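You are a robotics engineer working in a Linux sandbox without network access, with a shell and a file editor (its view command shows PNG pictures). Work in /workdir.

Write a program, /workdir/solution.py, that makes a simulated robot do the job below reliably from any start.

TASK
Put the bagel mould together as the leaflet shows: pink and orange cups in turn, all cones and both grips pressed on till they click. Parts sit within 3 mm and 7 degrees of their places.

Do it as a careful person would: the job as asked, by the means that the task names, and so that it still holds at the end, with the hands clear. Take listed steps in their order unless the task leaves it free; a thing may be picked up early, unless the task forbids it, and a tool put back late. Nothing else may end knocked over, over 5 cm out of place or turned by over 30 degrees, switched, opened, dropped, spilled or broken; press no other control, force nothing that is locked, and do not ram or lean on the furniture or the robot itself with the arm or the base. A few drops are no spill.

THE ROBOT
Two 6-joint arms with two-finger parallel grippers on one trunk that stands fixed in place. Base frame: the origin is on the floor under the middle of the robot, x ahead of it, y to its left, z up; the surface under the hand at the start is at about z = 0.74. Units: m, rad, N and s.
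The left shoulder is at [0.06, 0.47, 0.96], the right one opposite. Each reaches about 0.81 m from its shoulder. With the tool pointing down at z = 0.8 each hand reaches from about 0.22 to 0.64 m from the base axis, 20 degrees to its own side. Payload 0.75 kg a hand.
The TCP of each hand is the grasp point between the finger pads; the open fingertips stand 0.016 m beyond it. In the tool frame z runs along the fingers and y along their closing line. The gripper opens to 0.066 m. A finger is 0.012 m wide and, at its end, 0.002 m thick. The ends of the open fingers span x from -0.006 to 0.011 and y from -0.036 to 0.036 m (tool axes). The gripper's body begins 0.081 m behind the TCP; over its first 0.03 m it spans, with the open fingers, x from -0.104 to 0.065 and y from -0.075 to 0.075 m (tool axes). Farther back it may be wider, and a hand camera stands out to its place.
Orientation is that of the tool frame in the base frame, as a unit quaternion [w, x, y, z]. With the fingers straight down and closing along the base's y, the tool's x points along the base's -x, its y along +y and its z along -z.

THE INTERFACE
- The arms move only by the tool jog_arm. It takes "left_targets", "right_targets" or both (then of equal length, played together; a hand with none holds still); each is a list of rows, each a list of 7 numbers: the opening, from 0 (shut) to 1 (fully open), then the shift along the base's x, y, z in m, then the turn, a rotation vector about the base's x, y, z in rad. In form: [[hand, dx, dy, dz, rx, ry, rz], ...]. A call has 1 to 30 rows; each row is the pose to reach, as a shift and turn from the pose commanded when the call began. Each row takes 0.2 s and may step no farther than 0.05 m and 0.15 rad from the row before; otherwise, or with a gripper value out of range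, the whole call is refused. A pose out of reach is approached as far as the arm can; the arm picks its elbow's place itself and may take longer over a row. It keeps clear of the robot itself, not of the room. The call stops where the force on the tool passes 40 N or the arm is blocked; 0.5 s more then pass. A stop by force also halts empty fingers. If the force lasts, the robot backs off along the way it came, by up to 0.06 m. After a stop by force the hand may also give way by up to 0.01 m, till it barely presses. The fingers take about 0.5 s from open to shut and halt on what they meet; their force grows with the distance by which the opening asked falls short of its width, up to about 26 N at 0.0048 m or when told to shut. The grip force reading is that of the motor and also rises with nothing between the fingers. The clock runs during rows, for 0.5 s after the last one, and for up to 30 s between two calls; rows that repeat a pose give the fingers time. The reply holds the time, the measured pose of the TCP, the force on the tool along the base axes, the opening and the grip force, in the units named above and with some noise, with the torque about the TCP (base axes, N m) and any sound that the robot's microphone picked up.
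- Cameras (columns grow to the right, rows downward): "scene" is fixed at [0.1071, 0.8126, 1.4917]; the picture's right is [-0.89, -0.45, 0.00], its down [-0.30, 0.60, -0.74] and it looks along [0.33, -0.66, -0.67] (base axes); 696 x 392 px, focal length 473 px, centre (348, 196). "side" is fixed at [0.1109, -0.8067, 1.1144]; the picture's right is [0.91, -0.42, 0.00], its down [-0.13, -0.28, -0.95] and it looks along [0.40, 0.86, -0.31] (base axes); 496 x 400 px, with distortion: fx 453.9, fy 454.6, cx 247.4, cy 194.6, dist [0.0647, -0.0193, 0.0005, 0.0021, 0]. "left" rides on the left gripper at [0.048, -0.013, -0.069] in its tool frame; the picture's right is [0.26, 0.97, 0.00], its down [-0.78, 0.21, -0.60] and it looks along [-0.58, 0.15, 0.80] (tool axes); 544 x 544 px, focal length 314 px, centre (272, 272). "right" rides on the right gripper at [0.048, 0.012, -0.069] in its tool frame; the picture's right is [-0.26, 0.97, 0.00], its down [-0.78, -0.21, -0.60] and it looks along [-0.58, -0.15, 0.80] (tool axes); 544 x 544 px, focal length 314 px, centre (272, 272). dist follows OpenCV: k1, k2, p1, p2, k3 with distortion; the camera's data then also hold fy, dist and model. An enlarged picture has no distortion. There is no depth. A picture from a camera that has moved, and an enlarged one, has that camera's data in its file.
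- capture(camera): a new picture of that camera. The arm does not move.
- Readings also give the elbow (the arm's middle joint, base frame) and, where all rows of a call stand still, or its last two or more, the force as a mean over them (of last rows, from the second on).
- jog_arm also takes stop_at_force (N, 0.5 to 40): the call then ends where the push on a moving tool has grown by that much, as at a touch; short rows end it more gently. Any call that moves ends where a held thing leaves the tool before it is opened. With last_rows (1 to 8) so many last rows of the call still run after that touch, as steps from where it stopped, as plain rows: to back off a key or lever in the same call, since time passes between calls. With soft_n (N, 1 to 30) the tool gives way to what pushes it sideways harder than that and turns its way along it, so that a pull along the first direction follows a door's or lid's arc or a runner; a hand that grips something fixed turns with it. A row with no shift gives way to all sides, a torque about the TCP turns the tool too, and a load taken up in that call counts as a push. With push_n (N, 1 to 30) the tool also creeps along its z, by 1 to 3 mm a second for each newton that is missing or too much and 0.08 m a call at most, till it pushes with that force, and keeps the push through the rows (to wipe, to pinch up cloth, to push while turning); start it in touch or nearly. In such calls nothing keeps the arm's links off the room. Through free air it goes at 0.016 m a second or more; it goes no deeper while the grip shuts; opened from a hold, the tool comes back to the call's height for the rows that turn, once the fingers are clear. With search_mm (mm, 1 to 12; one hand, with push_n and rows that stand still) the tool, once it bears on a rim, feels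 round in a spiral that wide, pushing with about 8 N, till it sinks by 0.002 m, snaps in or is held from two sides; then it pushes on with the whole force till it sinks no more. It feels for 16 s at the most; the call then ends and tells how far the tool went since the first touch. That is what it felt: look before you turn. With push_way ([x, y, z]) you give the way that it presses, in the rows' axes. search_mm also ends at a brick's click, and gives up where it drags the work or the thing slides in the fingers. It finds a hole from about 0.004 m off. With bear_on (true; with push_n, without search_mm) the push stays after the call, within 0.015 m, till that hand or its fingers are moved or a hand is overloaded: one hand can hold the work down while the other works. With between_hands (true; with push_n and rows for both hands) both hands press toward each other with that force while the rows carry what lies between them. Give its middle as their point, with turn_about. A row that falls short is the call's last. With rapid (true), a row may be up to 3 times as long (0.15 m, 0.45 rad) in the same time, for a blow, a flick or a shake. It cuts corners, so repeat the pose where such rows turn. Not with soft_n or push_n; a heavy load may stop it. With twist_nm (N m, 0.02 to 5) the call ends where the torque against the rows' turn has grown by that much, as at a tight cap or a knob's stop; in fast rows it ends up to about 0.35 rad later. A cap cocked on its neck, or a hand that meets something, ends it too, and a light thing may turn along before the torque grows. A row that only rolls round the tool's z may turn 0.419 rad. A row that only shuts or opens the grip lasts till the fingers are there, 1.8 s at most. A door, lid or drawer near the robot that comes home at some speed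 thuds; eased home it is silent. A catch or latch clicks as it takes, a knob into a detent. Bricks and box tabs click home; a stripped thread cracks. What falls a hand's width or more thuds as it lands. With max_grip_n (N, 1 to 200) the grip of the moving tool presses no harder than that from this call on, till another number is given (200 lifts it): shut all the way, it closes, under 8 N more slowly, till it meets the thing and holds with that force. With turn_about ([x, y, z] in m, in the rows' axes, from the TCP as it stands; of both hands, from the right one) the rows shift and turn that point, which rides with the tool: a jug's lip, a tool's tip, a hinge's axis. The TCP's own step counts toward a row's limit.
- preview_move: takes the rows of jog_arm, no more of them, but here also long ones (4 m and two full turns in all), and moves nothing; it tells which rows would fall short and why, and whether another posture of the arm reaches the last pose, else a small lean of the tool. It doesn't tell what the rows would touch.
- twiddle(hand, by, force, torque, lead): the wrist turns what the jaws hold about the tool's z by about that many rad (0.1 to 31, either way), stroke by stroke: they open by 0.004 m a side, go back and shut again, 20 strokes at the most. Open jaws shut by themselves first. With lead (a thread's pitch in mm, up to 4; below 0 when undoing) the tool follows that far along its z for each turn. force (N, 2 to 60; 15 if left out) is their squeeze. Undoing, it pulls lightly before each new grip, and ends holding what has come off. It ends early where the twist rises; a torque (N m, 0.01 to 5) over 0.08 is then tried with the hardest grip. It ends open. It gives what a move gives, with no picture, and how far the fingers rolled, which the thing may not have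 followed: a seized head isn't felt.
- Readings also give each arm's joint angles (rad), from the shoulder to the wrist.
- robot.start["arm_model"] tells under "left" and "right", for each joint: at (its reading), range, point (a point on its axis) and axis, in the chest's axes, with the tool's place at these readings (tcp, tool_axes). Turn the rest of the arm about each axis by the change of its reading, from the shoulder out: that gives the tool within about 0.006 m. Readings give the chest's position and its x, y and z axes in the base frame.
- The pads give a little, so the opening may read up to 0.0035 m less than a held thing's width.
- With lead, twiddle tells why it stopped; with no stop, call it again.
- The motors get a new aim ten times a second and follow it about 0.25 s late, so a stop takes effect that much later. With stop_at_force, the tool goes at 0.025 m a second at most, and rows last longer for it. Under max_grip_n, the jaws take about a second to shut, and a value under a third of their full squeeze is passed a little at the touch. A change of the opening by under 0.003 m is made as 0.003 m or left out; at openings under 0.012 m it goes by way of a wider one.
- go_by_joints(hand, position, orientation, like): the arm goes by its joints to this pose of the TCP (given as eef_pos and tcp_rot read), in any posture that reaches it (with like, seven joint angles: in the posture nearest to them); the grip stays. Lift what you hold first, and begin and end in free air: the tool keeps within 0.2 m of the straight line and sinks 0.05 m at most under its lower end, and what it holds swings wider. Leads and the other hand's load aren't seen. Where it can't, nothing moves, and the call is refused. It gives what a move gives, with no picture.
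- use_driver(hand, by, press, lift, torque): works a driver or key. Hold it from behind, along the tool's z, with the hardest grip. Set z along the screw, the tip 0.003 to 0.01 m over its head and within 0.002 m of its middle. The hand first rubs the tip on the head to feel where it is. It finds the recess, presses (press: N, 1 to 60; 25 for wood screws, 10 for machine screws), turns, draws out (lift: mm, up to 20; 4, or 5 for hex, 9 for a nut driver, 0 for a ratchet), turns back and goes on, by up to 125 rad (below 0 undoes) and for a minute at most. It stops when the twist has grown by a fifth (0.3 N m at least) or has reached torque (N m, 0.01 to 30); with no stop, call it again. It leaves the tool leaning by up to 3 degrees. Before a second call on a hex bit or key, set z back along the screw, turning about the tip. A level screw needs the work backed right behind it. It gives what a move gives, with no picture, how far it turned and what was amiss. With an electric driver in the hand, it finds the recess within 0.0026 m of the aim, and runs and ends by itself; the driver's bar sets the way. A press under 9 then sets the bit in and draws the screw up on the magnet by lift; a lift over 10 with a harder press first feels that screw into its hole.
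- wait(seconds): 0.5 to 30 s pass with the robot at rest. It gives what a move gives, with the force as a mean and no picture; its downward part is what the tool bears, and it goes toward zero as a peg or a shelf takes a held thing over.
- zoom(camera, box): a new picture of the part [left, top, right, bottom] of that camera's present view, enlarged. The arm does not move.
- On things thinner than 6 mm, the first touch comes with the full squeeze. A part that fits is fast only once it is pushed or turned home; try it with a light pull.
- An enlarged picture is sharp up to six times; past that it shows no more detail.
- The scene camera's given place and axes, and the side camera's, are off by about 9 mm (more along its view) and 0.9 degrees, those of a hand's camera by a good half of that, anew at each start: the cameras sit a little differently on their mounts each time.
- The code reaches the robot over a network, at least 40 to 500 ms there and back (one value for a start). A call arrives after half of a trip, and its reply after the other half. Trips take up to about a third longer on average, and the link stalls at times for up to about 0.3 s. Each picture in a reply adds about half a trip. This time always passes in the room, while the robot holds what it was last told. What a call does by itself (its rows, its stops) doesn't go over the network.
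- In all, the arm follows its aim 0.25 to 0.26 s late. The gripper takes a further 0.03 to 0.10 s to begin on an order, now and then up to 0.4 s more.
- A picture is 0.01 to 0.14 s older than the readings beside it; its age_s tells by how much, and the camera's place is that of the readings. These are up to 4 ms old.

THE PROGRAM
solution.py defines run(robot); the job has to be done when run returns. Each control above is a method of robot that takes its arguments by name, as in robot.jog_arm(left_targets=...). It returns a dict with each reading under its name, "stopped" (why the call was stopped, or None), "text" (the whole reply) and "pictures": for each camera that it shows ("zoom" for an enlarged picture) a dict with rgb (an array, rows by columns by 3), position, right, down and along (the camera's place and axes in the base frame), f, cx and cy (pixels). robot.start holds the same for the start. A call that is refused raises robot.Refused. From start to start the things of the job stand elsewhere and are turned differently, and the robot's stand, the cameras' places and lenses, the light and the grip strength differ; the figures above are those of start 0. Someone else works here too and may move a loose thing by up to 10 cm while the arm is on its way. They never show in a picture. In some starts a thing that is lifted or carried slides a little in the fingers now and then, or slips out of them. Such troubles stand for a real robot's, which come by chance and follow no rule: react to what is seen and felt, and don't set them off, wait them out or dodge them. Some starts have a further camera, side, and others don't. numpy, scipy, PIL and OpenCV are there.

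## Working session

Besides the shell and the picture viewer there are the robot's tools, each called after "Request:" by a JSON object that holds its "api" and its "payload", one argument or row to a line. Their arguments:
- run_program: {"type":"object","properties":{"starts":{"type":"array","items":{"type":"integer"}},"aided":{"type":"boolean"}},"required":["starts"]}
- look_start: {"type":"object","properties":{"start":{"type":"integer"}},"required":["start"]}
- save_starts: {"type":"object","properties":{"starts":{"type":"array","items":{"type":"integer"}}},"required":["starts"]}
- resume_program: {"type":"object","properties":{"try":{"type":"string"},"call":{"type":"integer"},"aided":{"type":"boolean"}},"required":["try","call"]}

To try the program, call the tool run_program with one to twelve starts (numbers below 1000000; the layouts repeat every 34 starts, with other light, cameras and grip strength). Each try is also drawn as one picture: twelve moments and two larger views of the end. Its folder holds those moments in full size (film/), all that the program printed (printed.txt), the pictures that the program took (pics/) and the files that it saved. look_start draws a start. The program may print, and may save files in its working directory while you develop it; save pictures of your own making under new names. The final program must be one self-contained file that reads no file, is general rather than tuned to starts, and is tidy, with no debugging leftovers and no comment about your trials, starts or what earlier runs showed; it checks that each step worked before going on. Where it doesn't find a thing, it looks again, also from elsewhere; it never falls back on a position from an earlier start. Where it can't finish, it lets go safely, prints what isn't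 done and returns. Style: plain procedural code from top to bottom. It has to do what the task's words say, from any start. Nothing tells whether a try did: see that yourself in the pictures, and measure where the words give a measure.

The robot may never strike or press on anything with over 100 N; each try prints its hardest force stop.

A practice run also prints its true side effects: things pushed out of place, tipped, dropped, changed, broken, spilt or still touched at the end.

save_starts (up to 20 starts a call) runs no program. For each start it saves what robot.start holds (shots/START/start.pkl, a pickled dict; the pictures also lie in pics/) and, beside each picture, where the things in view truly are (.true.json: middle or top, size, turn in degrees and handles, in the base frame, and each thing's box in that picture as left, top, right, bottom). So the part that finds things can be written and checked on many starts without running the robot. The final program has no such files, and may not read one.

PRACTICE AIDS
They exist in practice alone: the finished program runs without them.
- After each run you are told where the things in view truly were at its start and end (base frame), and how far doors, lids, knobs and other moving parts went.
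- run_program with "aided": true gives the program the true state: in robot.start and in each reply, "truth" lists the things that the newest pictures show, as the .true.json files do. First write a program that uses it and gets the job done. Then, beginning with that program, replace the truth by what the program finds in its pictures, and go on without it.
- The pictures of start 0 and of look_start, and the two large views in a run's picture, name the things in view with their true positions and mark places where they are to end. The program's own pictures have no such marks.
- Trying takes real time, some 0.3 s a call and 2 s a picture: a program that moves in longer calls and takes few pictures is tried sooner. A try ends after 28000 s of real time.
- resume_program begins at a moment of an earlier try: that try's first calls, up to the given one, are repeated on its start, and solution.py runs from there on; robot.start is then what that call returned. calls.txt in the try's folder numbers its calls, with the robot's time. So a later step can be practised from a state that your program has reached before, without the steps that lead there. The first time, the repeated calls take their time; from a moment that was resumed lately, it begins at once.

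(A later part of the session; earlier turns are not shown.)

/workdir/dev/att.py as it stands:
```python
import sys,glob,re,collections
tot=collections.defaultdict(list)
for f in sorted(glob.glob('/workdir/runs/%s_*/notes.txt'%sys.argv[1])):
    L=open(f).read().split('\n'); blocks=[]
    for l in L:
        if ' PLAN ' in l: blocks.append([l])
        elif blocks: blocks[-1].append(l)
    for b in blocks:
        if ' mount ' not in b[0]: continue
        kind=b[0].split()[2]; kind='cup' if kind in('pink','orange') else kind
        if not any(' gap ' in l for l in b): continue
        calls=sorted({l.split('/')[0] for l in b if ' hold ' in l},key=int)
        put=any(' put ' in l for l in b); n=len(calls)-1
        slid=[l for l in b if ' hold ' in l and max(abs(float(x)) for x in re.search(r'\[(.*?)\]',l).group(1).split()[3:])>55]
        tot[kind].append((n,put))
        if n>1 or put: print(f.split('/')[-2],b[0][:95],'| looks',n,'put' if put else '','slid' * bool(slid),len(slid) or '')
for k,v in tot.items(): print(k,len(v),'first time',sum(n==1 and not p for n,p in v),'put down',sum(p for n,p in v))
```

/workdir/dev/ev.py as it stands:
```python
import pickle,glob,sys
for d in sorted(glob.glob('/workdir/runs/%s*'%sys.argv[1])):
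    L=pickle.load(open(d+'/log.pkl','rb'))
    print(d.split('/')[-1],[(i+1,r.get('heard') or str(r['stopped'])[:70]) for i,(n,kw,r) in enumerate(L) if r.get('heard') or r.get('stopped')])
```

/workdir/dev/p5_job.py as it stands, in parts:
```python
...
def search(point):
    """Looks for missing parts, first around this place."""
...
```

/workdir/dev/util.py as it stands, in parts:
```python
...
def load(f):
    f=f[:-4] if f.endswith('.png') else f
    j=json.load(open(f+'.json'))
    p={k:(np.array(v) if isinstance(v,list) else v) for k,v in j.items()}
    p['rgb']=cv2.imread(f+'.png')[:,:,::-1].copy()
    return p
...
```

Request:
{"api": "run_program", "payload": {
  "starts": [23,26,29,39,43,45,50,37,40,46,52,61],
  "aided": true
}}

```text
start 23: the program ran to its end; ended at 1000 s after 655 calls; force stops 0; side effects: none; picture: runs/014_start23/film.png
truly, at the start (base frame, m): mould frame middle [0.555, 0.045, 0.753], turned 90.0 degrees; pink ring cup middle [0.318, 0.393, 0.754], turned 57.0 degrees; orange ring cup middle [0.442, 0.617, 0.754], turned -158.0 degrees; pink ring cup middle [0.433, 0.382, 0.754], turned 147.0 degrees; orange ring cup middle [0.662, 0.567, 0.754], turned 95.0 degrees; pink ring cup middle [0.581, 0.374, 0.754], turned 68.0 degrees; orange ring cup middle [0.391, 0.257, 0.754], turned -59.0 degrees; centre cone middle [0.349, 0.141, 0.748], turned -28.0 degrees; centre cone middle [0.411, -0.252, 0.748], turned 104.0 degrees; centre cone middle [0.41, -0.055, 0.748], turned 26.0 degrees; centre cone middle [0.355, -0.02, 0.748], turned 73.0 degrees; centre cone middle [0.656, -0.29, 0.748], turned 20.0 degrees; centre cone middle [0.537, -0.161, 0.748], turned 88.0 degrees; end grip middle [0.365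, 0.08, 0.748], turned -123.0 degrees; end grip middle [0.324, -0.235, 0.748], turned -135.0 degrees
truly, at the end (base frame, m): mould frame middle [0.558, 0.044, 0.753], turned 90.0 degrees; pink ring cup middle [0.6, 0.044, 0.757], turned 118.0 degrees; orange ring cup middle [0.515, 0.044, 0.757], turned 68.0 degrees; pink ring cup middle [0.516, -0.04, 0.757], turned 151.0 degrees; orange ring cup middle [0.601, 0.127, 0.757], turned 51.0 degrees; pink ring cup middle [0.516, 0.127, 0.757], turned 30.0 degrees; orange ring cup middle [0.6, -0.041, 0.757], turned -118.0 degrees; centre cone middle [0.601, 0.127, 0.765], turned -69.0 degrees; centre cone middle [0.6, -0.041, 0.765], turned 3.0 degrees; centre cone middle [0.516, 0.127, 0.765], turned -1.0 degrees; centre cone middle [0.6, 0.044, 0.765], turned -68.0 degrees; centre cone middle [0.516, -0.04, 0.765], turned 4.0 degrees; centre cone middle [0.515, 0.044, 0.765], turned -11.0 degrees; end grip middle [0.559, 0.192, 0.765], turned 90.0 degrees; end grip middle [0.557, -0.104, 0.765], turned 88.0 degrees; pumpkin seed jar middle [0.455, -0.83, 0.778], turned -80.0 degrees
The mould is complete.
real 980 in calls 920 calls 655 cpu 54

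start 26: the program ran to its end; ended at 1037 s after 610 calls; force stops 0; side effects: none; picture: runs/014_start26/film.png
truly, at the start (base frame, m): mould frame middle [0.53, -0.116, 0.753], turned 94.0 degrees; pink ring cup middle [0.347, -0.025, 0.754], turned 141.0 degrees; orange ring cup middle [0.317, 0.178, 0.754], turned 148.0 degrees; pink ring cup middle [0.678, 0.298, 0.754], turned 23.0 degrees; orange ring cup middle [0.603, 0.196, 0.754], turned -42.0 degrees; pink ring cup middle [0.427, 0.115, 0.754], turned 86.0 degrees; orange ring cup middle [0.483, 0.261, 0.754], turned 67.0 degrees; centre cone middle [0.366, -0.185, 0.748], turned -77.0 degrees; centre cone middle [0.424, -0.595, 0.748], turned -35.0 degrees; centre cone middle [0.385, -0.538, 0.748], turned -177.0 degrees; centre cone middle [0.461, -0.379, 0.748], turned -1.0 degrees; centre cone middle [0.672, -0.418, 0.748], turned 16.0 degrees; centre cone middle [0.683, -0.217, 0.748], turned -24.0 degrees; end grip middle [0.535, -0.382, 0.748], turned 145.0 degrees; end grip middle [0.473, -0.452, 0.748], turned 64.0 degrees
truly, at the end (base frame, m): mould frame middle [0.528, -0.117, 0.753], turned 93.0 degrees; pink ring cup middle [0.571, -0.114, 0.757], turned -173.0 degrees; orange ring cup middle [0.576, -0.198, 0.757], turned 154.0 degrees; pink ring cup middle [0.482, -0.035, 0.757], turned -21.0 degrees; orange ring cup middle [0.486, -0.12, 0.757], turned -110.0 degrees; pink ring cup middle [0.492, -0.204, 0.757], turned 24.0 degrees; orange ring cup middle [0.566, -0.03, 0.757], turned -13.0 degrees; centre cone middle [0.576, -0.198, 0.765], turned 127.0 degrees; centre cone middle [0.492, -0.204, 0.765], turned 151.0 degrees; centre cone middle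 [0.486, -0.12, 0.765], turned 79.0 degrees; centre cone middle [0.571, -0.114, 0.765], turned 92.0 degrees; centre cone middle [0.482, -0.035, 0.765], turned -60.0 degrees; centre cone middle [0.566, -0.03, 0.765], turned -1.0 degrees; end grip middle [0.52, 0.031, 0.765], turned -86.0 degrees; end grip middle [0.537, -0.265, 0.765], turned 94.0 degrees
The mould is complete.
real 987 in calls 939 calls 610 cpu 44

start 29: the program ran to its end; ended at 939 s after 620 calls; force stops 0; side effects: none; picture: runs/014_start29/film.png
truly, at the start (base frame, m): mould frame middle [0.571, 0.061, 0.753], turned -88.0 degrees; pink ring cup middle [0.284, 0.207, 0.754], turned 36.0 degrees; orange ring cup middle [0.421, 0.115, 0.754], turned -177.0 degrees; pink ring cup middle [0.427, 0.356, 0.754], turned -108.0 degrees; orange ring cup middle [0.345, 0.005, 0.754], turned 12.0 degrees; pink ring cup middle [0.642, 0.343, 0.754], turned 73.0 degrees; orange ring cup middle [0.331, 0.427, 0.754], turned 12.0 degrees; centre cone middle [0.347, -0.322, 0.748], turned -144.0 degrees; centre cone middle [0.313, -0.09, 0.748], turned 77.0 degrees; centre cone middle [0.524, -0.286, 0.748], turned -137.0 degrees; centre cone middle [0.419, -0.111, 0.748], turned 104.0 degrees; centre cone middle [0.493, -0.202, 0.748], turned 17.0 degrees; centre cone middle [0.385, -0.251, 0.748], turned 85.0 degrees; end grip middle [0.334, -0.187, 0.748], turned 135.0 degrees; end grip middle [0.42, -0.327, 0.748], turned -93.0 degrees
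truly, at the end (base frame, m): mould frame middle [0.556, 0.064, 0.753], turned -99.0 degrees; pink ring cup middle [0.597, 0.057, 0.757], turned -143.0 degrees; orange ring cup middle [0.514, 0.071, 0.757], turned -161.0 degrees; pink ring cup middle [0.528, 0.153, 0.757], turned -103.0 degrees; orange ring cup middle [0.585, -0.025, 0.757], turned -85.0 degrees; pink ring cup middle [0.502, -0.012, 0.757], turned 54.0 degrees; orange ring cup middle [0.611, 0.141, 0.757], turned 77.0 degrees; centre cone middle [0.514, 0.071, 0.765], turned 56.0 degrees; centre cone middle [0.597, 0.057, 0.765], turned -33.0 degrees; centre cone middle [0.611, 0.141, 0.765], turned -129.0 degrees; centre cone middle [0.585, -0.025, 0.765], turned 76.0 degrees; centre cone middle [0.528, 0.153, 0.765], turned -38.0 degrees; centre cone middle [0.502, -0.012, 0.765], turned -30.0 degrees; end grip middle [0.578, 0.21, 0.765], turned 81.0 degrees; end grip middle [0.533, -0.082, 0.765], turned 81.0 degrees
The mould is complete.
real 936 in calls 885 calls 620 cpu 43

start 39: the program ran to its end; ended at 1022 s after 611 calls; force stops 0; side effects: none; picture: runs/014_start39/film.png
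truly, at the start (base frame, m): mould frame middle [0.515, -0.036, 0.753], turned 101.0 degrees; pink ring cup middle [0.329, 0.394, 0.754], turned 153.0 degrees; orange ring cup middle [0.504, 0.425, 0.754], turned 161.0 degrees; pink ring cup middle [0.406, 0.24, 0.754], turned 134.0 degrees; orange ring cup middle [0.303, 0.266, 0.754], turned 99.0 degrees; pink ring cup middle [0.58, 0.24, 0.754], turned 120.0 degrees; orange ring cup middle [0.325, 0.129, 0.754], turned 153.0 degrees; centre cone middle [0.471, -0.504, 0.748], turned -125.0 degrees; centre cone middle [0.3, -0.499, 0.748], turned -51.0 degrees; centre cone middle [0.641, -0.241, 0.748], turned -175.0 degrees; centre cone middle [0.371, -0.349, 0.748], turned 112.0 degrees; centre cone middle [0.31, -0.268, 0.748], turned 59.0 degrees; centre cone middle [0.435, -0.314, 0.748], turned 60.0 degrees; end grip middle [0.344, -0.088, 0.748], turned 149.0 degrees; end grip middle [0.572, -0.353, 0.748], turned 96.0 degrees
truly, at the end (base frame, m): mould frame middle [0.513, -0.035, 0.753], turned 100.0 degrees; pink ring cup middle [0.458, 0.04, 0.757], turned -157.0 degrees; orange ring cup middle [0.471, -0.043, 0.757], turned 137.0 degrees; pink ring cup middle [0.554, -0.029, 0.757], turned -167.0 degrees; orange ring cup middle [0.541, 0.054, 0.757], turned 165.0 degrees; pink ring cup middle [0.486, -0.125, 0.757], turned 16.0 degrees; orange ring cup middle [0.569, -0.11, 0.757], turned 127.0 degrees; centre cone middle [0.471, -0.043, 0.765], turned 79.0 degrees; centre cone middle [0.458, 0.04, 0.765], turned 169.0 degrees; centre cone middle [0.569, -0.11, 0.765], turned 14.0 degrees; centre cone middle [0.486, -0.125, 0.765], turned -26.0 degrees; centre cone middle [0.541, 0.054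, 0.765], turned 12.0 degrees; centre cone middle [0.554, -0.029, 0.765], turned -16.0 degrees; end grip middle [0.538, -0.181, 0.765], turned 100.0 degrees; end grip middle [0.488, 0.111, 0.765], turned -79.0 degrees
The mould is complete.
real 943 in calls 904 calls 611 cpu 34

start 43: the program ran to its end; ended at 942 s after 622 calls; force stops 0; side effects: none; picture: runs/014_start43/film.png
truly, at the start (base frame, m): mould frame middle [0.56, 0.015, 0.753], turned 94.0 degrees; pink ring cup middle [0.306, 0.212, 0.754], turned -17.0 degrees; orange ring cup middle [0.564, 0.266, 0.754], turned -84.0 degrees; pink ring cup middle [0.476, 0.24, 0.754], turned 77.0 degrees; orange ring cup middle [0.309, 0.013, 0.754], turned 162.0 degrees; pink ring cup middle [0.45, 0.361, 0.754], turned -91.0 degrees; orange ring cup middle [0.331, 0.368, 0.754], turned -87.0 degrees; centre cone middle [0.416, 0.1, 0.748], turned -51.0 degrees; centre cone middle [0.408, 0.027, 0.748], turned -122.0 degrees; centre cone middle [0.622, -0.301, 0.748], turned -50.0 degrees; centre cone middle [0.495, -0.249, 0.748], turned -57.0 degrees; centre cone middle [0.434, -0.333, 0.748], turned -102.0 degrees; centre cone middle [0.345, -0.272, 0.748], turned 31.0 degrees; end grip middle [0.31, -0.192, 0.748], turned -28.0 degrees; end grip middle [0.544, -0.396, 0.748], turned -170.0 degrees
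truly, at the end (base frame, m): mould frame middle [0.546, -0.015, 0.753], turned 82.0 degrees; pink ring cup middle [0.587, -0.022, 0.757], turned 87.0 degrees; orange ring cup middle [0.504, -0.01, 0.757], turned -79.0 degrees; pink ring cup middle [0.492, -0.091, 0.757], turned 9.0 degrees; orange ring cup middle [0.575, -0.105, 0.757], turned 69.0 degrees; pink ring cup middle [0.517, 0.074, 0.757], turned -161.0 degrees; orange ring cup middle [0.601, 0.062, 0.757], turned -31.0 degrees; centre cone middle [0.517, 0.074, 0.765], turned -155.0 degrees; centre cone middle [0.492, -0.091, 0.765], turned 125.0 degrees; centre cone middle [0.504, -0.01, 0.765], turned -148.0 degrees; centre cone middle [0.575, -0.105, 0.765], turned 81.0 degrees; centre cone middle [0.587, -0.022, 0.765], turned 51.0 degrees; centre cone middle [0.601, 0.062, 0.765], turned -9.0 degrees; end grip middle [0.524, -0.162, 0.765], turned -99.0 degrees; end grip middle [0.568, 0.131, 0.765], turned 81.0 degrees
The mould is complete.
real 955 in calls 895 calls 622 cpu 50

start 45: the program ran to its end; ended at 1049 s after 675 calls; force stops 0; side effects: none; picture: runs/014_start45/film.png
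truly, at the start (base frame, m): mould frame middle [0.558, -0.106, 0.753], turned -84.0 degrees; pink ring cup middle [0.33, 0.33, 0.754], turned -125.0 degrees; orange ring cup middle [0.377, -0.052, 0.754], turned -171.0 degrees; pink ring cup middle [0.525, 0.424, 0.754], turned 154.0 degrees; orange ring cup middle [0.443, 0.152, 0.754], turned -159.0 degrees; pink ring cup middle [0.581, 0.32, 0.754], turned -170.0 degrees; orange ring cup middle [0.44, 0.322, 0.754], turned 116.0 degrees; centre cone middle [0.538, 0.166, 0.748], turned 103.0 degrees; centre cone middle [0.435, -0.376, 0.748], turned -158.0 degrees; centre cone middle [0.541, -0.37, 0.748], turned 13.0 degrees; centre cone middle [0.389, -0.24, 0.748], turned -134.0 degrees; centre cone middle [0.362, -0.183, 0.748], turned 94.0 degrees; centre cone middle [0.408, -0.125, 0.748], turned 26.0 degrees; end grip middle [0.355, -0.313, 0.748], turned -170.0 degrees; end grip middle [0.624, -0.451, 0.748], turned -60.0 degrees
truly, at the end (base frame, m): mould frame middle [0.559, -0.102, 0.753], turned -84.0 degrees; pink ring cup middle [0.525, -0.19, 0.757], turned -151.0 degrees; orange ring cup middle [0.609, -0.181, 0.757], turned 88.0 degrees; pink ring cup middle [0.508, -0.023, 0.757], turned 164.0 degrees; orange ring cup middle [0.517, -0.106, 0.757], turned 170.0 degrees; pink ring cup middle [0.601, -0.097, 0.757], turned 122.0 degrees; orange ring cup middle [0.592, -0.014, 0.757], turned 37.0 degrees; centre cone middle [0.601, -0.097, 0.765], turned -173.0 degrees; centre cone middle [0.517, -0.106, 0.765], turned -25.0 degrees; centre cone middle [0.508, -0.023, 0.765], turned 43.0 degrees; centre cone middle [0.525, -0.19, 0.765], turned -71.0 degrees; centre cone middle [0.609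, -0.181, 0.765], turned -74.0 degrees; centre cone middle [0.592, -0.014, 0.765], turned 32.0 degrees; end grip middle [0.575, -0.249, 0.765], turned -83.0 degrees; end grip middle [0.542, 0.045, 0.765], turned -83.0 degrees
The mould is complete.
real 1049 in calls 986 calls 675 cpu 57

start 50: the program ran to its end; ended at 1098 s after 615 calls; force stops 0; side effects: none; picture: runs/014_start50/film.png
truly, at the start (base frame, m): mould frame middle [0.504, 0.065, 0.753], turned 93.0 degrees; pink ring cup middle [0.338, 0.164, 0.754], turned -91.0 degrees; orange ring cup middle [0.727, 0.39, 0.754], turned 89.0 degrees; pink ring cup middle [0.473, 0.425, 0.754], turned 80.0 degrees; orange ring cup middle [0.4, 0.296, 0.754], turned 34.0 degrees; pink ring cup middle [0.522, 0.283, 0.754], turned -7.0 degrees; orange ring cup middle [0.286, 0.375, 0.754], turned 3.0 degrees; centre cone middle [0.347, 0.028, 0.748], turned 108.0 degrees; centre cone middle [0.51, -0.159, 0.748], turned -5.0 degrees; centre cone middle [0.503, -0.35, 0.748], turned 59.0 degrees; centre cone middle [0.629, -0.352, 0.748], turned -96.0 degrees; centre cone middle [0.276, -0.097, 0.748], turned -130.0 degrees; centre cone middle [0.582, -0.212, 0.748], turned -104.0 degrees; end grip middle [0.385, -0.357, 0.748], turned 56.0 degrees; end grip middle [0.346, -0.054, 0.748], turned 127.0 degrees
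truly, at the end (base frame, m): mould frame middle [0.497, 0.062, 0.753], turned 92.0 degrees; pink ring cup middle [0.451, 0.144, 0.757], turned -100.0 degrees; orange ring cup middle [0.456, 0.059, 0.757], turned 80.0 degrees; pink ring cup middle [0.539, 0.062, 0.757], turned -33.0 degrees; orange ring cup middle [0.542, -0.02, 0.757], turned -45.0 degrees; pink ring cup middle [0.458, -0.024, 0.757], turned -67.0 degrees; orange ring cup middle [0.536, 0.148, 0.757], turned -81.0 degrees; centre cone middle [0.539, 0.062, 0.765], turned -88.0 degrees; centre cone middle [0.456, 0.059, 0.765], turned -23.0 degrees; centre cone middle [0.536, 0.148, 0.765], turned -79.0 degrees; centre cone middle [0.458, -0.024, 0.765], turned 88.0 degrees; centre cone middle [0.451, 0.144, 0.765], turned -62.0 degrees; centre cone middle [0.542, -0.02, 0.765], turned 78.0 degrees; end grip middle [0.502, -0.086, 0.765], turned -89.0 degrees; end grip middle [0.492, 0.209, 0.765], turned -89.0 degrees
The mould is complete.
real 1025 in calls 976 calls 615 cpu 44

start 37: the program ran to its end; ended at 1069 s after 612 calls; force stops 0; side effects: none; picture: runs/014_start37/film.png
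truly, at the start (base frame, m): mould frame middle [0.481, 0.082, 0.753], turned 178.0 degrees; pink ring cup middle [0.33, 0.279, 0.754], turned 141.0 degrees; orange ring cup middle [0.617, 0.429, 0.754], turned 101.0 degrees; pink ring cup middle [0.448, 0.318, 0.754], turned -118.0 degrees; orange ring cup middle [0.459, 0.524, 0.754], turned 72.0 degrees; pink ring cup middle [0.614, 0.561, 0.754], turned 59.0 degrees; orange ring cup middle [0.36, 0.507, 0.754], turned 161.0 degrees; centre cone middle [0.362, -0.123, 0.748], turned -32.0 degrees; centre cone middle [0.549, -0.089, 0.748], turned 71.0 degrees; centre cone middle [0.31, -0.061, 0.748], turned -161.0 degrees; centre cone middle [0.282, 0.003, 0.748], turned 7.0 degrees; centre cone middle [0.427, -0.142, 0.748], turned -157.0 degrees; centre cone middle [0.497, -0.167, 0.748], turned 72.0 degrees; end grip middle [0.489, -0.084, 0.748], turned -13.0 degrees; end grip middle [0.303, -0.225, 0.748], turned -146.0 degrees
truly, at the end (base frame, m): mould frame middle [0.463, 0.11, 0.753], turned -171.0 degrees; pink ring cup middle [0.387, 0.055, 0.757], turned 98.0 degrees; orange ring cup middle [0.54, 0.166, 0.757], turned 52.0 degrees; pink ring cup middle [0.553, 0.083, 0.757], turned 139.0 degrees; orange ring cup middle [0.47, 0.069, 0.757], turned -2.0 degrees; pink ring cup middle [0.456, 0.151, 0.757], turned -36.0 degrees; orange ring cup middle [0.373, 0.138, 0.757], turned 166.0 degrees; centre cone middle [0.456, 0.151, 0.765], turned 158.0 degrees; centre cone middle [0.387, 0.055, 0.765], turned -37.0 degrees; centre cone middle [0.47, 0.069, 0.765], turned 2.0 degrees; centre cone middle [0.54, 0.166, 0.765], turned -163.0 degrees; centre cone middle [0.553, 0.083, 0.765],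 turned -30.0 degrees; centre cone middle [0.373, 0.138, 0.765], turned -66.0 degrees; end grip middle [0.609, 0.134, 0.765], turned 9.0 degrees; end grip middle [0.317, 0.086, 0.765], turned -170.0 degrees; pumpkin seed jar middle [0.455, -0.83, 0.778], turned -80.0 degrees
The mould is complete.
real 992 in calls 932 calls 612 cpu 55

start 40: the program ran to its end; ended at 1116 s after 645 calls; force stops 0; side effects: none; picture: runs/014_start40/film.png
truly, at the start (base frame, m): mould frame middle [0.495, -0.07, 0.753], turned -90.0 degrees; pink ring cup middle [0.323, 0.176, 0.754], turned -25.0 degrees; orange ring cup middle [0.531, 0.184, 0.754], turned 179.0 degrees; pink ring cup middle [0.435, 0.156, 0.754], turned -15.0 degrees; orange ring cup middle [0.324, 0.046, 0.754], turned -158.0 degrees; pink ring cup middle [0.682, 0.267, 0.754], turned 92.0 degrees; orange ring cup middle [0.338, 0.347, 0.754], turned -52.0 degrees; centre cone middle [0.484, -0.494, 0.748], turned -153.0 degrees; centre cone middle [0.63, -0.482, 0.748], turned -98.0 degrees; centre cone middle [0.409, -0.314, 0.748], turned 18.0 degrees; centre cone middle [0.563, -0.28, 0.748], turned -2.0 degrees; centre cone middle [0.297, -0.1, 0.748], turned -3.0 degrees; centre cone middle [0.326, -0.286, 0.748], turned -107.0 degrees; end grip middle [0.35, -0.173, 0.748], turned -78.0 degrees; end grip middle [0.481, -0.412, 0.748], turned 100.0 degrees
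truly, at the end (base frame, m): mould frame middle [0.495, -0.07, 0.753], turned -90.0 degrees; pink ring cup middle [0.538, -0.07, 0.757], turned -38.0 degrees; orange ring cup middle [0.453, -0.07, 0.757], turned -155.0 degrees; pink ring cup middle [0.454, 0.015, 0.757], turned 51.0 degrees; orange ring cup middle [0.538, -0.154, 0.757], turned -175.0 degrees; pink ring cup middle [0.452, -0.154, 0.757], turned 24.0 degrees; orange ring cup middle [0.537, 0.013, 0.757], turned -5.0 degrees; centre cone middle [0.454, 0.015, 0.765], turned -68.0 degrees; centre cone middle [0.453, -0.07, 0.765], turned 141.0 degrees; centre cone middle [0.538, -0.07, 0.765], turned 102.0 degrees; centre cone middle [0.452, -0.154, 0.765], turned -28.0 degrees; centre cone middle [0.537, 0.013, 0.765], turned -157.0 degrees; centre cone middle [0.538, -0.154, 0.765], turned 127.0 degrees; end grip middle [0.494, -0.218, 0.765], turned -91.0 degrees; end grip middle [0.496, 0.078, 0.765], turned 90.0 degrees
The mould is complete.
real 1060 in calls 1019 calls 645 cpu 38

start 46: the program ran to its end; ended at 1027 s after 541 calls; force stops 0; side effects: none; picture: runs/014_start46/film.png
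truly, at the start (base frame, m): mould frame middle [0.476, 0.069, 0.753], turned 93.0 degrees; pink ring cup middle [0.375, 0.291, 0.754], turned -27.0 degrees; orange ring cup middle [0.609, 0.305, 0.754], turned 12.0 degrees; pink ring cup middle [0.416, 0.434, 0.754], turned -143.0 degrees; orange ring cup middle [0.483, 0.294, 0.754], turned 175.0 degrees; pink ring cup middle [0.714, 0.456, 0.754], turned -161.0 degrees; orange ring cup middle [0.617, 0.405, 0.754], turned 115.0 degrees; centre cone middle [0.306, -0.29, 0.748], turned 39.0 degrees; centre cone middle [0.451, -0.138, 0.748], turned -165.0 degrees; centre cone middle [0.458, -0.256, 0.748], turned 29.0 degrees; centre cone middle [0.474, -0.385, 0.748], turned 116.0 degrees; centre cone middle [0.392, -0.268, 0.748], turned -48.0 degrees; centre cone middle [0.543, -0.238, 0.748], turned -120.0 degrees; end grip middle [0.323, 0.046, 0.748], turned -117.0 degrees; end grip middle [0.336, -0.354, 0.748], turned -115.0 degrees
truly, at the end (base frame, m): mould frame middle [0.474, 0.069, 0.753], turned 92.0 degrees; pink ring cup middle [0.436, -0.016, 0.757], turned -97.0 degrees; orange ring cup middle [0.52, -0.014, 0.757], turned -43.0 degrees; pink ring cup middle [0.517, 0.07, 0.757], turned 77.0 degrees; orange ring cup middle [0.432, 0.067, 0.757], turned 150.0 degrees; pink ring cup middle [0.428, 0.152, 0.757], turned -170.0 degrees; orange ring cup middle [0.513, 0.154, 0.757], turned 63.0 degrees; centre cone middle [0.432, 0.067, 0.765], turned -39.0 degrees; centre cone middle [0.52, -0.014, 0.765], turned 45.0 degrees; centre cone middle [0.517, 0.07, 0.765], turned 29.0 degrees; centre cone middle [0.428, 0.152, 0.765], turned -72.0 degrees; centre cone middle [0.513, 0.154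, 0.765], turned -3.0 degrees; centre cone middle [0.436, -0.016, 0.765], turned 3.0 degrees; end grip middle [0.468, 0.216, 0.765], turned -88.0 degrees; end grip middle [0.48, -0.079, 0.765], turned 91.0 degrees
The mould is complete.
real 960 in calls 926 calls 541 cpu 29

start 52: the program ran to its end; ended at 893 s after 573 calls; force stops 0; side effects: none; picture: runs/014_start52/film.png
truly, at the start (base frame, m): mould frame middle [0.501, -0.012, 0.753], turned 118.0 degrees; pink ring cup middle [0.414, 0.242, 0.754], turned -93.0 degrees; orange ring cup middle [0.467, 0.412, 0.754], turned -87.0 degrees; pink ring cup middle [0.705, 0.26, 0.754], turned -4.0 degrees; orange ring cup middle [0.521, 0.239, 0.754], turned 78.0 degrees; pink ring cup middle [0.681, 0.365, 0.754], turned -76.0 degrees; orange ring cup middle [0.375, 0.347, 0.754], turned -125.0 degrees; centre cone middle [0.705, -0.159, 0.748], turned -139.0 degrees; centre cone middle [0.355, -0.509, 0.748], turned -54.0 degrees; centre cone middle [0.348, -0.298, 0.748], turned 60.0 degrees; centre cone middle [0.578, -0.42, 0.748], turned -140.0 degrees; centre cone middle [0.328, -0.24, 0.748], turned -60.0 degrees; centre cone middle [0.481, -0.247, 0.748], turned 160.0 degrees; end grip middle [0.441, -0.31, 0.748], turned -125.0 degrees; end grip middle [0.447, -0.392, 0.748], turned -35.0 degrees
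truly, at the end (base frame, m): mould frame middle [0.506, -0.011, 0.753], turned 118.0 degrees; pink ring cup middle [0.544, 0.009, 0.757], turned -163.0 degrees; orange ring cup middle [0.469, -0.03, 0.757], turned 174.0 degrees; pink ring cup middle [0.43, 0.043, 0.757], turned -8.0 degrees; orange ring cup middle [0.582, -0.065, 0.757], turned -83.0 degrees; pink ring cup middle [0.509, -0.104, 0.757], turned -144.0 degrees; orange ring cup middle [0.504, 0.082, 0.757], turned 141.0 degrees; centre cone middle [0.582, -0.065, 0.765], turned 47.0 degrees; centre cone middle [0.43, 0.043, 0.765], turned 94.0 degrees; centre cone middle [0.504, 0.082, 0.765], turned -35.0 degrees; centre cone middle [0.469, -0.03, 0.765], turned 152.0 degrees; centre cone middle [0.509, -0.104, 0.765], turned 132.0 degrees; centre cone middle [0.544, 0.009, 0.765], turned -17.0 degrees; end grip middle [0.437, 0.12, 0.765], turned -62.0 degrees; end grip middle [0.575, -0.142, 0.765], turned 117.0 degrees
The mould is complete.
real 866 in calls 831 calls 573 cpu 30

start 61: the program ran to its end; ended at 1178 s after 638 calls; force stops 0; side effects: none; picture: runs/014_start61/film.png
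truly, at the start (base frame, m): mould frame middle [0.521, -0.057, 0.753], turned -92.0 degrees; pink ring cup middle [0.334, 0.052, 0.754], turned 77.0 degrees; orange ring cup middle [0.553, 0.399, 0.754], turned 163.0 degrees; pink ring cup middle [0.483, 0.285, 0.754], turned -103.0 degrees; orange ring cup middle [0.558, 0.167, 0.754], turned -112.0 degrees; pink ring cup middle [0.405, 0.418, 0.754], turned 137.0 degrees; orange ring cup middle [0.347, 0.2, 0.754], turned -24.0 degrees; centre cone middle [0.272, -0.249, 0.748], turned 76.0 degrees; centre cone middle [0.372, -0.484, 0.748], turned 160.0 degrees; centre cone middle [0.491, -0.31, 0.748], turned -90.0 degrees; centre cone middle [0.335, -0.196, 0.748], turned -132.0 degrees; centre cone middle [0.381, -0.018, 0.748], turned 22.0 degrees; centre cone middle [0.356, -0.256, 0.748], turned 153.0 degrees; end grip middle [0.372, -0.411, 0.748], turned -128.0 degrees; end grip middle [0.455, -0.426, 0.748], turned 153.0 degrees
truly, at the end (base frame, m): mould frame middle [0.523, -0.056, 0.753], turned -91.0 degrees; pink ring cup middle [0.566, -0.056, 0.757], turned 32.0 degrees; orange ring cup middle [0.481, -0.056, 0.757], turned 68.0 degrees; pink ring cup middle [0.48, -0.139, 0.757], turned -116.0 degrees; orange ring cup middle [0.564, -0.141, 0.757], turned 118.0 degrees; pink ring cup middle [0.483, 0.028, 0.757], turned -1.0 degrees; orange ring cup middle [0.567, 0.027, 0.757], turned 55.0 degrees; centre cone middle [0.564, -0.141, 0.765], turned -92.0 degrees; centre cone middle [0.481, -0.056, 0.765], turned 123.0 degrees; centre cone middle [0.567, 0.027, 0.765], turned 159.0 degrees; centre cone middle [0.48, -0.139, 0.765], turned 139.0 degrees; centre cone middle [0.483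, 0.028, 0.765], turned 59.0 degrees; centre cone middle [0.566, -0.056, 0.765], turned -131.0 degrees; end grip middle [0.526, 0.092, 0.765], turned -90.0 degrees; end grip middle [0.52, -0.204, 0.765], turned -91.0 degrees
The mould is complete.
real 1095 in calls 1032 calls 638 cpu 58
```

```bash
cd /workdir/dev; python3 ev.py 014 | sed "s/'a snap'//g" | cut -c1-400; python3 att.py 014 | awk '$0 !~ /looks [123]  *$/'; grep -hE "LOST|ANYHOW|EMPTY|NO WAY|PINCH|CHANGED|NOT SEEN|SEARCH|DRAG" ../runs/014_*/notes.txt | awk '{print $2}' | sort | uniq -c
cat > bias.py <<'E'
import glob,re,sys,pickle,numpy as np
def nums(s): return [float(x) for x in re.findall(r'-?\d+\.\d+',s)]
R=[]
for d in sorted(glob.glob('../runs/%s_start*'%sys.argv[1])):
    LOG=pickle.load(open(d+'/log.pkl','rb')); att=None
    for l in open(d+'/notes.txt'):
        w=l.split(' '); c=int(w[0].split('/')[0])
        if w[1]=='PLAN':
            m=re.search(r'\(([^)]*)\)',l); lean=float(m.group(1).split(',')[1]); n=0; att=None
        elif w[1]=='AIM':
            n+=1; v=np.array(nums(' '.join(w[4:]))); T=LOG[c-1][2]['truth']; kind=w[2]
            name={'cone':'centre cone','grip':'end grip'}.get(kind,kind+' ring cup')
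            def near(name,p): 
                C=[t for t in T if name in t['name']]
                return min(C,key=lambda t:np.linalg.norm(np.array(t['centre'])*1000-p)) if C else None
            part=near(name,v[:3]+[0,0,15]); fr=near('frame',v[:3])
            att=None
            if part is None or fr is None or np.linalg.norm(np.array(part['centre'])[:2]*1000-v[:2])>20: continue
            mid={'cone':17.5,'grip':7.1}.get(kind,14.2)
            est=v[:3]+mid*np.array([v[7]/1000,-v[6]/1000,1])-v[3:6]
            a=np.radians(fr['yaw']); fc=np.array(fr['centre'])*1000
            if kind=='cone': s=np.array(near('cup',v[3:6])['centre'])*1000; s[2]=745.4
            elif kind=='grip':
                cups=[np.array(t['centre'])*1000 for t in T if 'cup' in t['name']]
                if len(cups)==6:
                    P=np.array(cups)[:,:2]; fc[:2]=(P.mean(0)*2+fc[:2])/3; e=np.linalg.eigh(np.cov(P.T))[1][:,1]; a2=np.arctan2(e[1],e[0]); a+=0.5*((a2-a+np.pi/2)%np.pi-np.pi/2)
                u=np.array([np.cos(a),np.sin(a),0]); s=fc+147.6*u*np.sign((v[3:6]-fc)@u); s[2]=756
            else: continue
            true=np.array(part['centre'])*1000-s; err=true-est
            h=v[9]; X=np.array([np.cos(h),np.sin(h)]); Y=np.array([np.sin(h),-np.cos(h)])
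            yawerr=((np.radians(part['yaw'])-a-np.pi/2+np.pi/2)%np.pi-np.pi/2)-v[8]/1000
            att=dict(d=d[12:],c=c,kind=kind,hand=w[3],lean=lean,n=n,ex=err[:2]@X,ey=err[:2]@Y,ez=err[2],yaw=np.degrees(yawerr),tilt=part['tilt'],ok=False,ins=[],h=h,out=np.sign((v[3:5]-fc[:2])@Y)); R.append(att)
        elif att and w[1] in('in','on','press'):
            att['ok']|='True' in l
            if w[1]=='in':
                u=np.array(nums(l.split(' in ')[1])); att['ins'].append((-u[:2]@X,-u[:2]@Y,u[2]))
for k in('cone','grip'):
  for hand in('left','right'):
    for lean in sorted({r['lean'] for r in R}):
        Q=[r for r in R if r['kind']==k and r['hand']==hand and r['lean']==lean]
        if Q:
            E=np.array([[r['ex'],r['ey'],r['ez'],r['yaw']] for r in Q]); print(k,hand,lean,len(Q),'ok',sum(r['ok'] for r in Q),'mean',E.mean(0).round(1)[:3+(k=='grip')],'sd',E.std(0).round(1)[:3+(k=='grip')])
if len(sys.argv)>2:
  for r in R:
    if r['kind']==sys.argv[2]: print(r['d'],r['c'],r['hand'],r['lean'],r['n'],'%.1f %.1f %.1f yaw %.1f'%(r['ex'],r['ey'],r['ez'],r['yaw']),'out',r['out'],r['ok'],np.round(r['ins'],1).tolist())
E
python3 bias.py 014 grip
```

```text
014_start23 [(251, 'snap'), (302, 'snap'), (348, 'snap'), (411, 'snap'), (472, 'snap'), (540, 'snap'), (592, 'snap'), (619, 'snap')]
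014_start26 [(271, 'snap'), (309, 'snap'), (356, 'snap'), (400, 'snap'), (464, 'snap'), (520, 'snap'), (545, 'snap'), (587, 'snap')]
014_start29 [(255, 'snap'), (297, 'snap'), (350, 'snap'), (404, 'snap'), (465, 'snap'), (526, 'snap'), (561, 'snap'), (611, 'snap')]
014_start37 [(237, 'snap'), (296, 'snap'), (341, 'snap'), (403, 'snap'), (469, 'snap'), (530, 'snap'), (577, 'snap'), (603, 'snap')]
014_start39 [(274, 'snap'), (321, 'snap'), (364, 'snap'), (402, 'snap'), (448, 'snap'), (499, 'snap'), (531, 'snap'), (574, 'snap')]
014_start40 [(284, 'snap'), (332, 'snap'), (370, 'snap'), (413, 'snap'), (457, 'snap'), (517, 'snap'), (572, 'snap'), (624, 'snap')]
014_start43 [(266, 'snap'), (309, 'snap'), (355, 'snap'), (400, 'snap'), (462, 'snap'), (520, 'snap'), (550, 'snap'), (597, 'snap')]
014_start45 [(280, 'snap'), (320, 'snap'), (381, 'snap'), (429, 'snap'), (479, 'snap'), (536, 'snap'), (567, 'snap'), (652, 'snap')]
014_start46 [(242, 'snap'), (289, 'snap'), (331, 'snap'), (380, 'snap'), (425, 'snap'), (465, 'snap'), (494, 'snap'), (522, 'snap')]
014_start50 [(232, 'snap'), (277, 'snap'), (330, 'snap'), (397, 'snap'), (462, 'snap'), (524, 'snap'), (548, 'snap'), (596, 'snap')]
014_start52 [(260, 'snap'), (303, 'snap'), (348, 'snap'), (394, 'snap'), (443, 'snap'), (489, 'snap'), (513, 'snap'), (553, 'snap')]
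014_start61 [(273, 'snap'), (313, 'snap'), (353, 'snap'), (419, 'snap'), (482, 'snap'), (546, 'snap'), (572, 'snap'), (617, 'snap')]
014_start23 545/815s PLAN grip right [322.4 -234.3] (0.02, 0.45, 0.0) 1.29 mount [555.4 -107.0] | looks 5   
014_start40 44/119s PLAN pink right [317.7 173.4] (0.058, 0.62, 0.0) 0.89 mount [529.8 -72.3] | looks 2 put  
014_start40 522/904s PLAN grip right [341.5 -175.1] (0.02, 0.0, 0.0) 1.10 mount [486.7 -219.2] | looks 6   
014_start43 214/354s PLAN cone right [540.0 -240.0] (0.0135, 0.45, 0.0) 0.17 mount [572.6 -106.2] | looks 6   
014_start45 599/938s PLAN grip left [379.4 44.2] (0.02, 0.45, 0.0) 1.72 mount [538.1 46.1] | looks 6   
014_start50 356/635s PLAN cone right [540.0 -320.0] (0.0135, 0.25, 0.0) 0.09 mount [463.5 -26.2] | looks 5   
014_start52 94/184s PLAN pink left [701.6 258.4] (0.058, 0.62, 0.0) 0.37 mount [423.1 40.1] | looks 2 put  
014_start61 227/445s PLAN cone left [400.0 60.0] (0.0135, 0.62, 0.0) 0.37 mount [563.5 25.5] | looks 5   
cup 74 first time 68 put down 2
cone 72 first time 56 put down 0
grip 24 first time 17 put down 0
      3 CHANGED
      3 DRAG
      3 NOT
      1 PINCH
      4 SEARCH
cone left 0.25 22 ok 19 mean [-0.3  0.1 -0.6] sd [0.4 0.5 0.6]
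cone left 0.45 7 ok 6 mean [ 0.  -0.  -0.3] sd [0.3 0.4 0.8]
cone left 0.62 10 ok 6 mean [ 0.3  0.1 -0.2] sd [0.4 0.3 0.4]
cone right 0.25 26 ok 21 mean [-0.2 -0.2 -0.2] sd [0.4 0.5 1. ]
cone right 0.45 21 ok 13 mean [-0.1 -0.2 -0.7] sd [0.4 0.4 0.7]
cone right 0.62 10 ok 7 mean [-0.  -0.  -0.3] sd [0.4 0.3 0.9]
grip left 0.25 9 ok 8 mean [  0.3  -0.1   0.9 -30.1] sd [ 0.9  1.   0.6 84.3]
grip left 0.45 8 ok 3 mean [ -0.7  -0.7   0.9 -22.1] sd [ 0.7  0.6  0.3 86.6]
grip left 0.62 1 ok 1 mean [ 0.7 -0.9  0.9 89.2] sd [0. 0. 0. 0.]
grip right -0.3 1 ok 1 mean [ 1.4  0.3  3.3 89.6] sd [0. 0. 0. 0.]
grip right 0.0 8 ok 4 mean [ 0.4 -0.1  1.7 66.8] sd [ 0.3  0.2  0.3 59.2]
grip right 0.25 5 ok 4 mean [  0.4   0.4   1.  -18.2] sd [ 0.8  0.8  0.8 87.5]
grip right 0.45 7 ok 3 mean [-0.1  0.4  1.5 63.7] sd [ 0.5  0.4  0.4 62.4]
start23 558 right 0.45 1 -0.4 0.6 1.6 yaw 89.0 out 1.0 False [[1.0, 0.1, -9.5], [1.5, -0.1, -9.8]]
start23 563 right 0.45 2 -0.4 0.4 1.3 yaw 89.1 out 1.0 False [[0.1, -0.3, -9.6], [0.6, -0.0, -8.7]]
start23 571 right 0.45 3 -0.6 0.8 1.1 yaw 88.8 out 1.0 False [[0.9, 1.0, -10.0], [0.6, 1.2, -8.8]]
start23 582 right 0.45 4 -0.3 0.7 0.8 yaw 88.6 out 1.0 True [[-0.2, 0.1, -8.4], [-2.0, -0.1, -3.5]]
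start23 612 left 0.25 1 1.6 -1.6 0.7 yaw 89.3 out -1.0 True [[0.1, 0.5, -7.3], [-0.5, 0.2, -2.4]]
start26 537 right 0.25 1 0.1 -1.2 2.4 yaw -89.8 out -1.0 True [[0.9, 0.6, -7.3], [1.6, 0.3, -5.2]]
start26 580 left 0.62 1 0.7 -0.9 0.9 yaw 89.2 out -1.0 True [[-0.4, 1.2, -8.6], [-0.8, 0.2, -4.1]]
start29 546 right 0.45 1 0.8 0.5 1.6 yaw 89.9 out 1.0 False [[0.7, -0.5, -8.9], [0.9, -0.8, -8.9]]
start29 552 right 0.45 2 0.8 0.6 1.7 yaw 89.5 out 1.0 True [[0.5, -0.6, -9.2], [-1.3, 0.9, -1.7]]
start29 598 left 0.45 1 0.0 -1.8 0.9 yaw 89.8 out -1.0 False [[0.9, -0.8, -9.1], [1.5, -0.5, -8.9]]
start29 602 left 0.45 2 -0.7 -1.7 0.6 yaw 90.0 out -1.0 True [[0.4, 1.3, -8.4], [-0.1, 0.4, -5.7]]
start37 572 left 0.45 1 0.8 -0.5 0.5 yaw 89.0 out -1.0 True [[-0.9, 1.9, -4.7]]
start37 596 right 0.45 1 -0.4 -0.6 2.1 yaw -89.2 out -1.0 True [[-1.2, -0.0, -5.5]]
start39 520 right 0.0 1 -0.0 -0.1 1.9 yaw -89.7 out -1.0 True [[-0.4, -0.2, -5.8]]
start39 565 left 0.25 1 0.7 -0.4 1.7 yaw -89.4 out -1.0 True [[0.5, -0.2, -8.5], [-0.8, -0.2, -5.2]]
start40 534 right 0.0 1 0.5 0.3 1.8 yaw 88.6 out 1.0 False []
start40 540 right 0.0 2 0.6 -0.1 1.8 yaw 89.0 out 1.0 False [[0.5, -1.6, -8.4], [0.9, -1.8, -8.4]]
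start40 548 right 0.0 3 -0.3 0.0 1.8 yaw 89.2 out 1.0 False [[-0.0, -1.0, -9.1], [0.3, -1.2, -8.9]]
start40 559 right 0.0 4 0.4 -0.2 1.5 yaw 88.8 out 1.0 False [[1.9, -1.0, -9.5], [1.5, -1.0, -8.5]]
start40 564 right 0.0 5 0.7 -0.1 1.6 yaw 89.1 out 1.0 True [[-1.5, 0.9, -7.9], [-3.4, 2.3, -1.5]]
start40 610 left 0.25 1 1.0 0.5 0.6 yaw -90.2 out -1.0 False [[-0.1, 1.6, -9.0], [-0.1, 1.6, -9.0]]
start40 616 left 0.25 2 0.9 0.4 0.9 yaw -89.9 out -1.0 True [[-0.8, -0.5, -6.7], [-1.0, -0.7, -5.6]]
start43 538 right 0.0 1 0.5 -0.4 1.3 yaw 90.0 out -1.0 True [[-0.6, 0.3, -5.2]]
start43 584 left 0.25 1 0.7 -1.2 1.3 yaw -89.2 out -1.0 True [[1.2, 0.6, -9.1], [-1.7, 0.7, -1.4]]
start45 553 right 0.25 1 0.8 1.2 0.7 yaw -89.5 out 1.0 False [[1.2, -1.4, -9.9], [1.0, -1.1, -9.3]]
start45 558 right 0.25 2 1.3 0.7 0.1 yaw -89.6 out 1.0 True [[-0.5, -0.4, -10.0], [-0.4, 1.0, -3.3]]
start45 611 left 0.45 1 -1.0 -0.4 1.4 yaw -89.4 out -1.0 False []
start45 617 left 0.45 2 -1.1 -0.3 1.1 yaw -89.7 out -1.0 False []
start45 623 left 0.45 3 -1.4 -0.2 1.2 yaw -88.9 out -1.0 False [[-0.9, -0.8, -8.3], [-1.4, 0.0, -8.6]]
start45 632 left 0.45 4 -1.1 -0.2 0.6 yaw -89.2 out -1.0 False [[1.5, -0.1, -9.8], [1.4, -0.5, -9.7]]
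start45 639 left 0.45 5 -1.2 -0.2 1.2 yaw -88.7 out -1.0 True [[-0.5, 0.0, -8.2], [-1.6, -0.8, -1.8]]
start46 485 right 0.25 1 -0.9 0.9 0.4 yaw 88.9 out 1.0 True [[-0.1, -0.4, -7.0], [-1.4, -0.9, -5.3]]
start46 515 left 0.25 1 -0.8 1.2 1.3 yaw 89.1 out 1.0 True [[0.2, -0.6, -5.9]]
start50 542 right 0.25 1 0.7 0.2 1.3 yaw 89.2 out 1.0 True [[-0.5, 0.4, -5.6]]
start50 585 left 0.25 1 -0.9 1.0 -0.3 yaw -90.0 out 1.0 True [[0.5, 0.5, -8.9], [2.7, 1.7, -2.8]]
start52 507 right -0.3 1 1.4 0.3 3.3 yaw 89.6 out -1.0 True [[-0.7, -0.0, -4.1]]
start52 546 left 0.25 1 -0.4 0.6 1.3 yaw 89.0 out 1.0 True [[0.0, 0.6, -5.1]]
start61 563 right 0.0 1 0.7 -0.6 2.2 yaw 89.4 out -1.0 True [[-0.7, 0.1, -7.4], [1.5, -0.0, -1.0]]
start61 610 left 0.25 1 -0.2 -1.0 0.7 yaw -89.8 out -1.0 True [[-0.2, -0.2, -8.6], [-0.7, -0.8, -2.7]]
```

```bash
cd /workdir/dev; awk '{split($1,a,"/"); if (a[1]>=469 && a[1]<=500) print}' ../runs/011_start31/notes.txt | grep -v settle | cut -c1-150; grep -E "sits cup|PLAN (pink|orange)" ../runs/011_start31/notes.txt | cut -c1-130; timeout 500 python3 x6.py "(('011_start31',(419,427,439,457)),)" | tail -4
```

```text
469/770s press [1.0 -1.9 38.9] False
471/772s slid? [-0.3 0.0 0.5 2.0 2.7 0.4] 0.77 1.00
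471/772s hold [-0.2 0.1 0.3 1.0 -0.4 0.0] 0.78 0.59
471/772s frame [-2.5 0.1 0.9 -1.3 -2.0 -2.0] 0.51 29.32
471/772s cup [-0.1 -0.1 0.2 -0.8 -0.4 0.0] 0.63 0.68
476/779s in [-1.0 -0.5 -12.8 -2.2 5.1 1.2] [0.2 -1.8 1.3] False
477/780s in [-0.4 0.1 -6.4 1.6 1.8 -0.8] [2.2 -0.3 3.4] False
478/781s on [-0.4 -0.4 -2.4 -1.9 2.3 -0.4] [1.8 -1.1 9.3] False
479/783s press [1.6 0.0 9.9] False
480/784s press [1.3 0.8 14.9] True
485/789s frame [-2.2 2.1 -0.8 -1.7 -3.5 -7.8] 0.85 71.38
485/789s sits cone 0.59 -0.04
485/789s INSPECT
487/795s sits cup [-0.3 0.4 0.6 9.7 -6.6 -0.3] 0.98 1.00
487/795s sits cup [0.0 0.2 -0.3 -21.4 0.7 0.1] 0.98 0.82
487/795s sits cup [-0.6 -0.7 0.2 0.7 -0.4 -1.7] 0.99 0.52
487/795s sits cup [0.9 -0.1 0.5 -13.3 0.2 -0.1] 0.98 1.00
487/795s sits cup [-0.4 -0.2 0.9 -2.8 2.0 -2.1] 0.98 1.00
487/795s sits cup [-0.4 -0.4 -0.1 7.0 -5.3 -0.4] 0.98 1.00
487/795s sits cone 2.03 0.81
487/795s sits cone 1.29 0.90
487/795s sits cone 1.00 1.02
487/795s sits cone 1.71 0.96
487/795s sits cone 1.16 1.11
487/795s NO WAY cone 0
487/795s SEARCH [501.3 -39.7 756.0]
489/797s PLAN cone right [690.7 -130.9] (0.035, 0.73, 0.0) 3.75 lay [580.0 -500.0]
492/806s seen [1.9 -0.4 0.1] 0.79
498/814s down [1.5 0.1 2.2 2.3 -4.5 -0.4] [-5.6 -3.0 1.9]
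500/817s gap 35.00
44/114s PLAN pink left [370.5 210.0] (0.058, 0.72, 0.0) 0.98 mount [541.7 -48.8]
69/161s sits cup [-0.5 -0.0 0.4 4.7 1.3 -0.7] 0.98 1.00
69/161s PLAN pink left [569.2 312.5] (0.058, 0.25, 0.0) 0.05 mount [481.3 51.7]
91/191s sits cup [0.3 -1.0 0.3 11.7 10.5 -0.6] 0.99 1.00
91/191s PLAN pink left [581.2 194.4] (0.058, 0.72, 0.0) 0.64 mount [440.8 -109.6]
113/221s sits cup [-0.7 -0.6 0.3 -8.0 4.9 0.2] 0.99 1.00
113/221s PLAN orange left [494.0 473.3] (0.058, 0.62, 0.0) 0.31 mount [561.9 31.2]
148/272s sits cup [-0.2 -0.2 -0.1 -4.2 10.9 -1.2] 0.99 1.00
148/272s PLAN orange left [677.9 237.6] (0.058, 0.62, 0.0) 0.51 stand [380.0 60.0]
163/295s PLAN orange right [380.0 60.0] (0.058, 0.45, 0.0) 0.21 mount [522.8 -131.8]
191/337s sits cup [0.1 0.5 0.6 14.9 0.1 -5.7] 0.99 1.00
191/337s PLAN orange left [356.6 340.0] (0.058, 0.45, 0.0) 0.20 mount [460.5 -30.5]
215/374s sits cup [1.5 -1.6 4.0 -110.8 -10.7 4.4] 0.97 1.00
487/795s sits cup [-0.3 0.4 0.6 9.7 -6.6 -0.3] 0.98 1.00
487/795s sits cup [0.0 0.2 -0.3 -21.4 0.7 0.1] 0.98 0.82
487/795s sits cup [-0.6 -0.7 0.2 0.7 -0.4 -1.7] 0.99 0.52
487/795s sits cup [0.9 -0.1 0.5 -13.3 0.2 -0.1] 0.98 1.00
487/795s sits cup [-0.4 -0.2 0.9 -2.8 2.0 -2.1] 0.98 1.00
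487/795s sits cup [-0.4 -0.4 -0.1 7.0 -5.3 -0.4] 0.98 1.00
552/902s sits cup [-0.4 0.3 0.6 -3.1 -8.0 -1.5] 0.97 1.00
552/902s sits cup [0.0 0.1 -0.3 -28.2 8.7 -0.1] 0.98 0.80
552/902s sits cup [0.7 0.0 0.4 5.5 2.3 -1.4] 0.99 0.55
552/902s sits cup [1.1 -0.1 0.4 -11.2 0.3 0.0] 0.98 1.00
552/902s sits cup [-0.3 -0.1 0.7 -2.4 -1.1 -1.2] 0.98 1.00
552/902s sits cup [-0.4 -0.3 -0.2 -2.1 -5.6 0.4] 0.97 1.00
635/1044s sits cup [-0.2 0.7 0.6 12.8 -6.2 0.0] 0.97 0.91
635/1044s sits cup [-0.0 0.4 0.3 5.9 -0.0 0.1] 0.98 1.00
635/1044s sits cup [0.5 0.5 -0.0 0.8 1.9 -0.0] 0.99 1.00
635/1044s sits cup [0.7 0.1 0.3 8.0 -2.0 0.2] 0.99 1.00
635/1044s sits cup [-0.0 0.2 -0.1 -0.0 -3.4 -0.0] 0.98 0.81
635/1044s sits cup [-0.5 -0.0 0.3 11.0 5.4 -0.1] 0.98 1.00
011_start31 419 True ('cup', array([ 1.61770923, -2.12674117,  2.80301041, -0.21472373, -0.1477821 , -0.00000463]), np.float64(0.8357169701398297), np.float64(0.6696428571428571))
011_start31 427 True ('cup', array([ 1.70330152, -2.39601581,  3.51206247, -0.53781209, -0.07633643,  0.00000924]), np.float64(0.7909610213504702), np.float64(0.6370967741935484))
011_start31 439 True ('cup', array([ 1.90824601, -2.12690111,  3.37992956, -0.82435902,  0.02902887,  0.00000541]), np.float64(0.7976549621224497), np.float64(0.6612903225806451))
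011_start31 457 True ('cup', array([-0.04453773, -0.12973134,  0.12265388, -0.6450091 , -0.35493973, -0.00000939]), np.float64(0.6891662793564496), np.float64(0.704))
```

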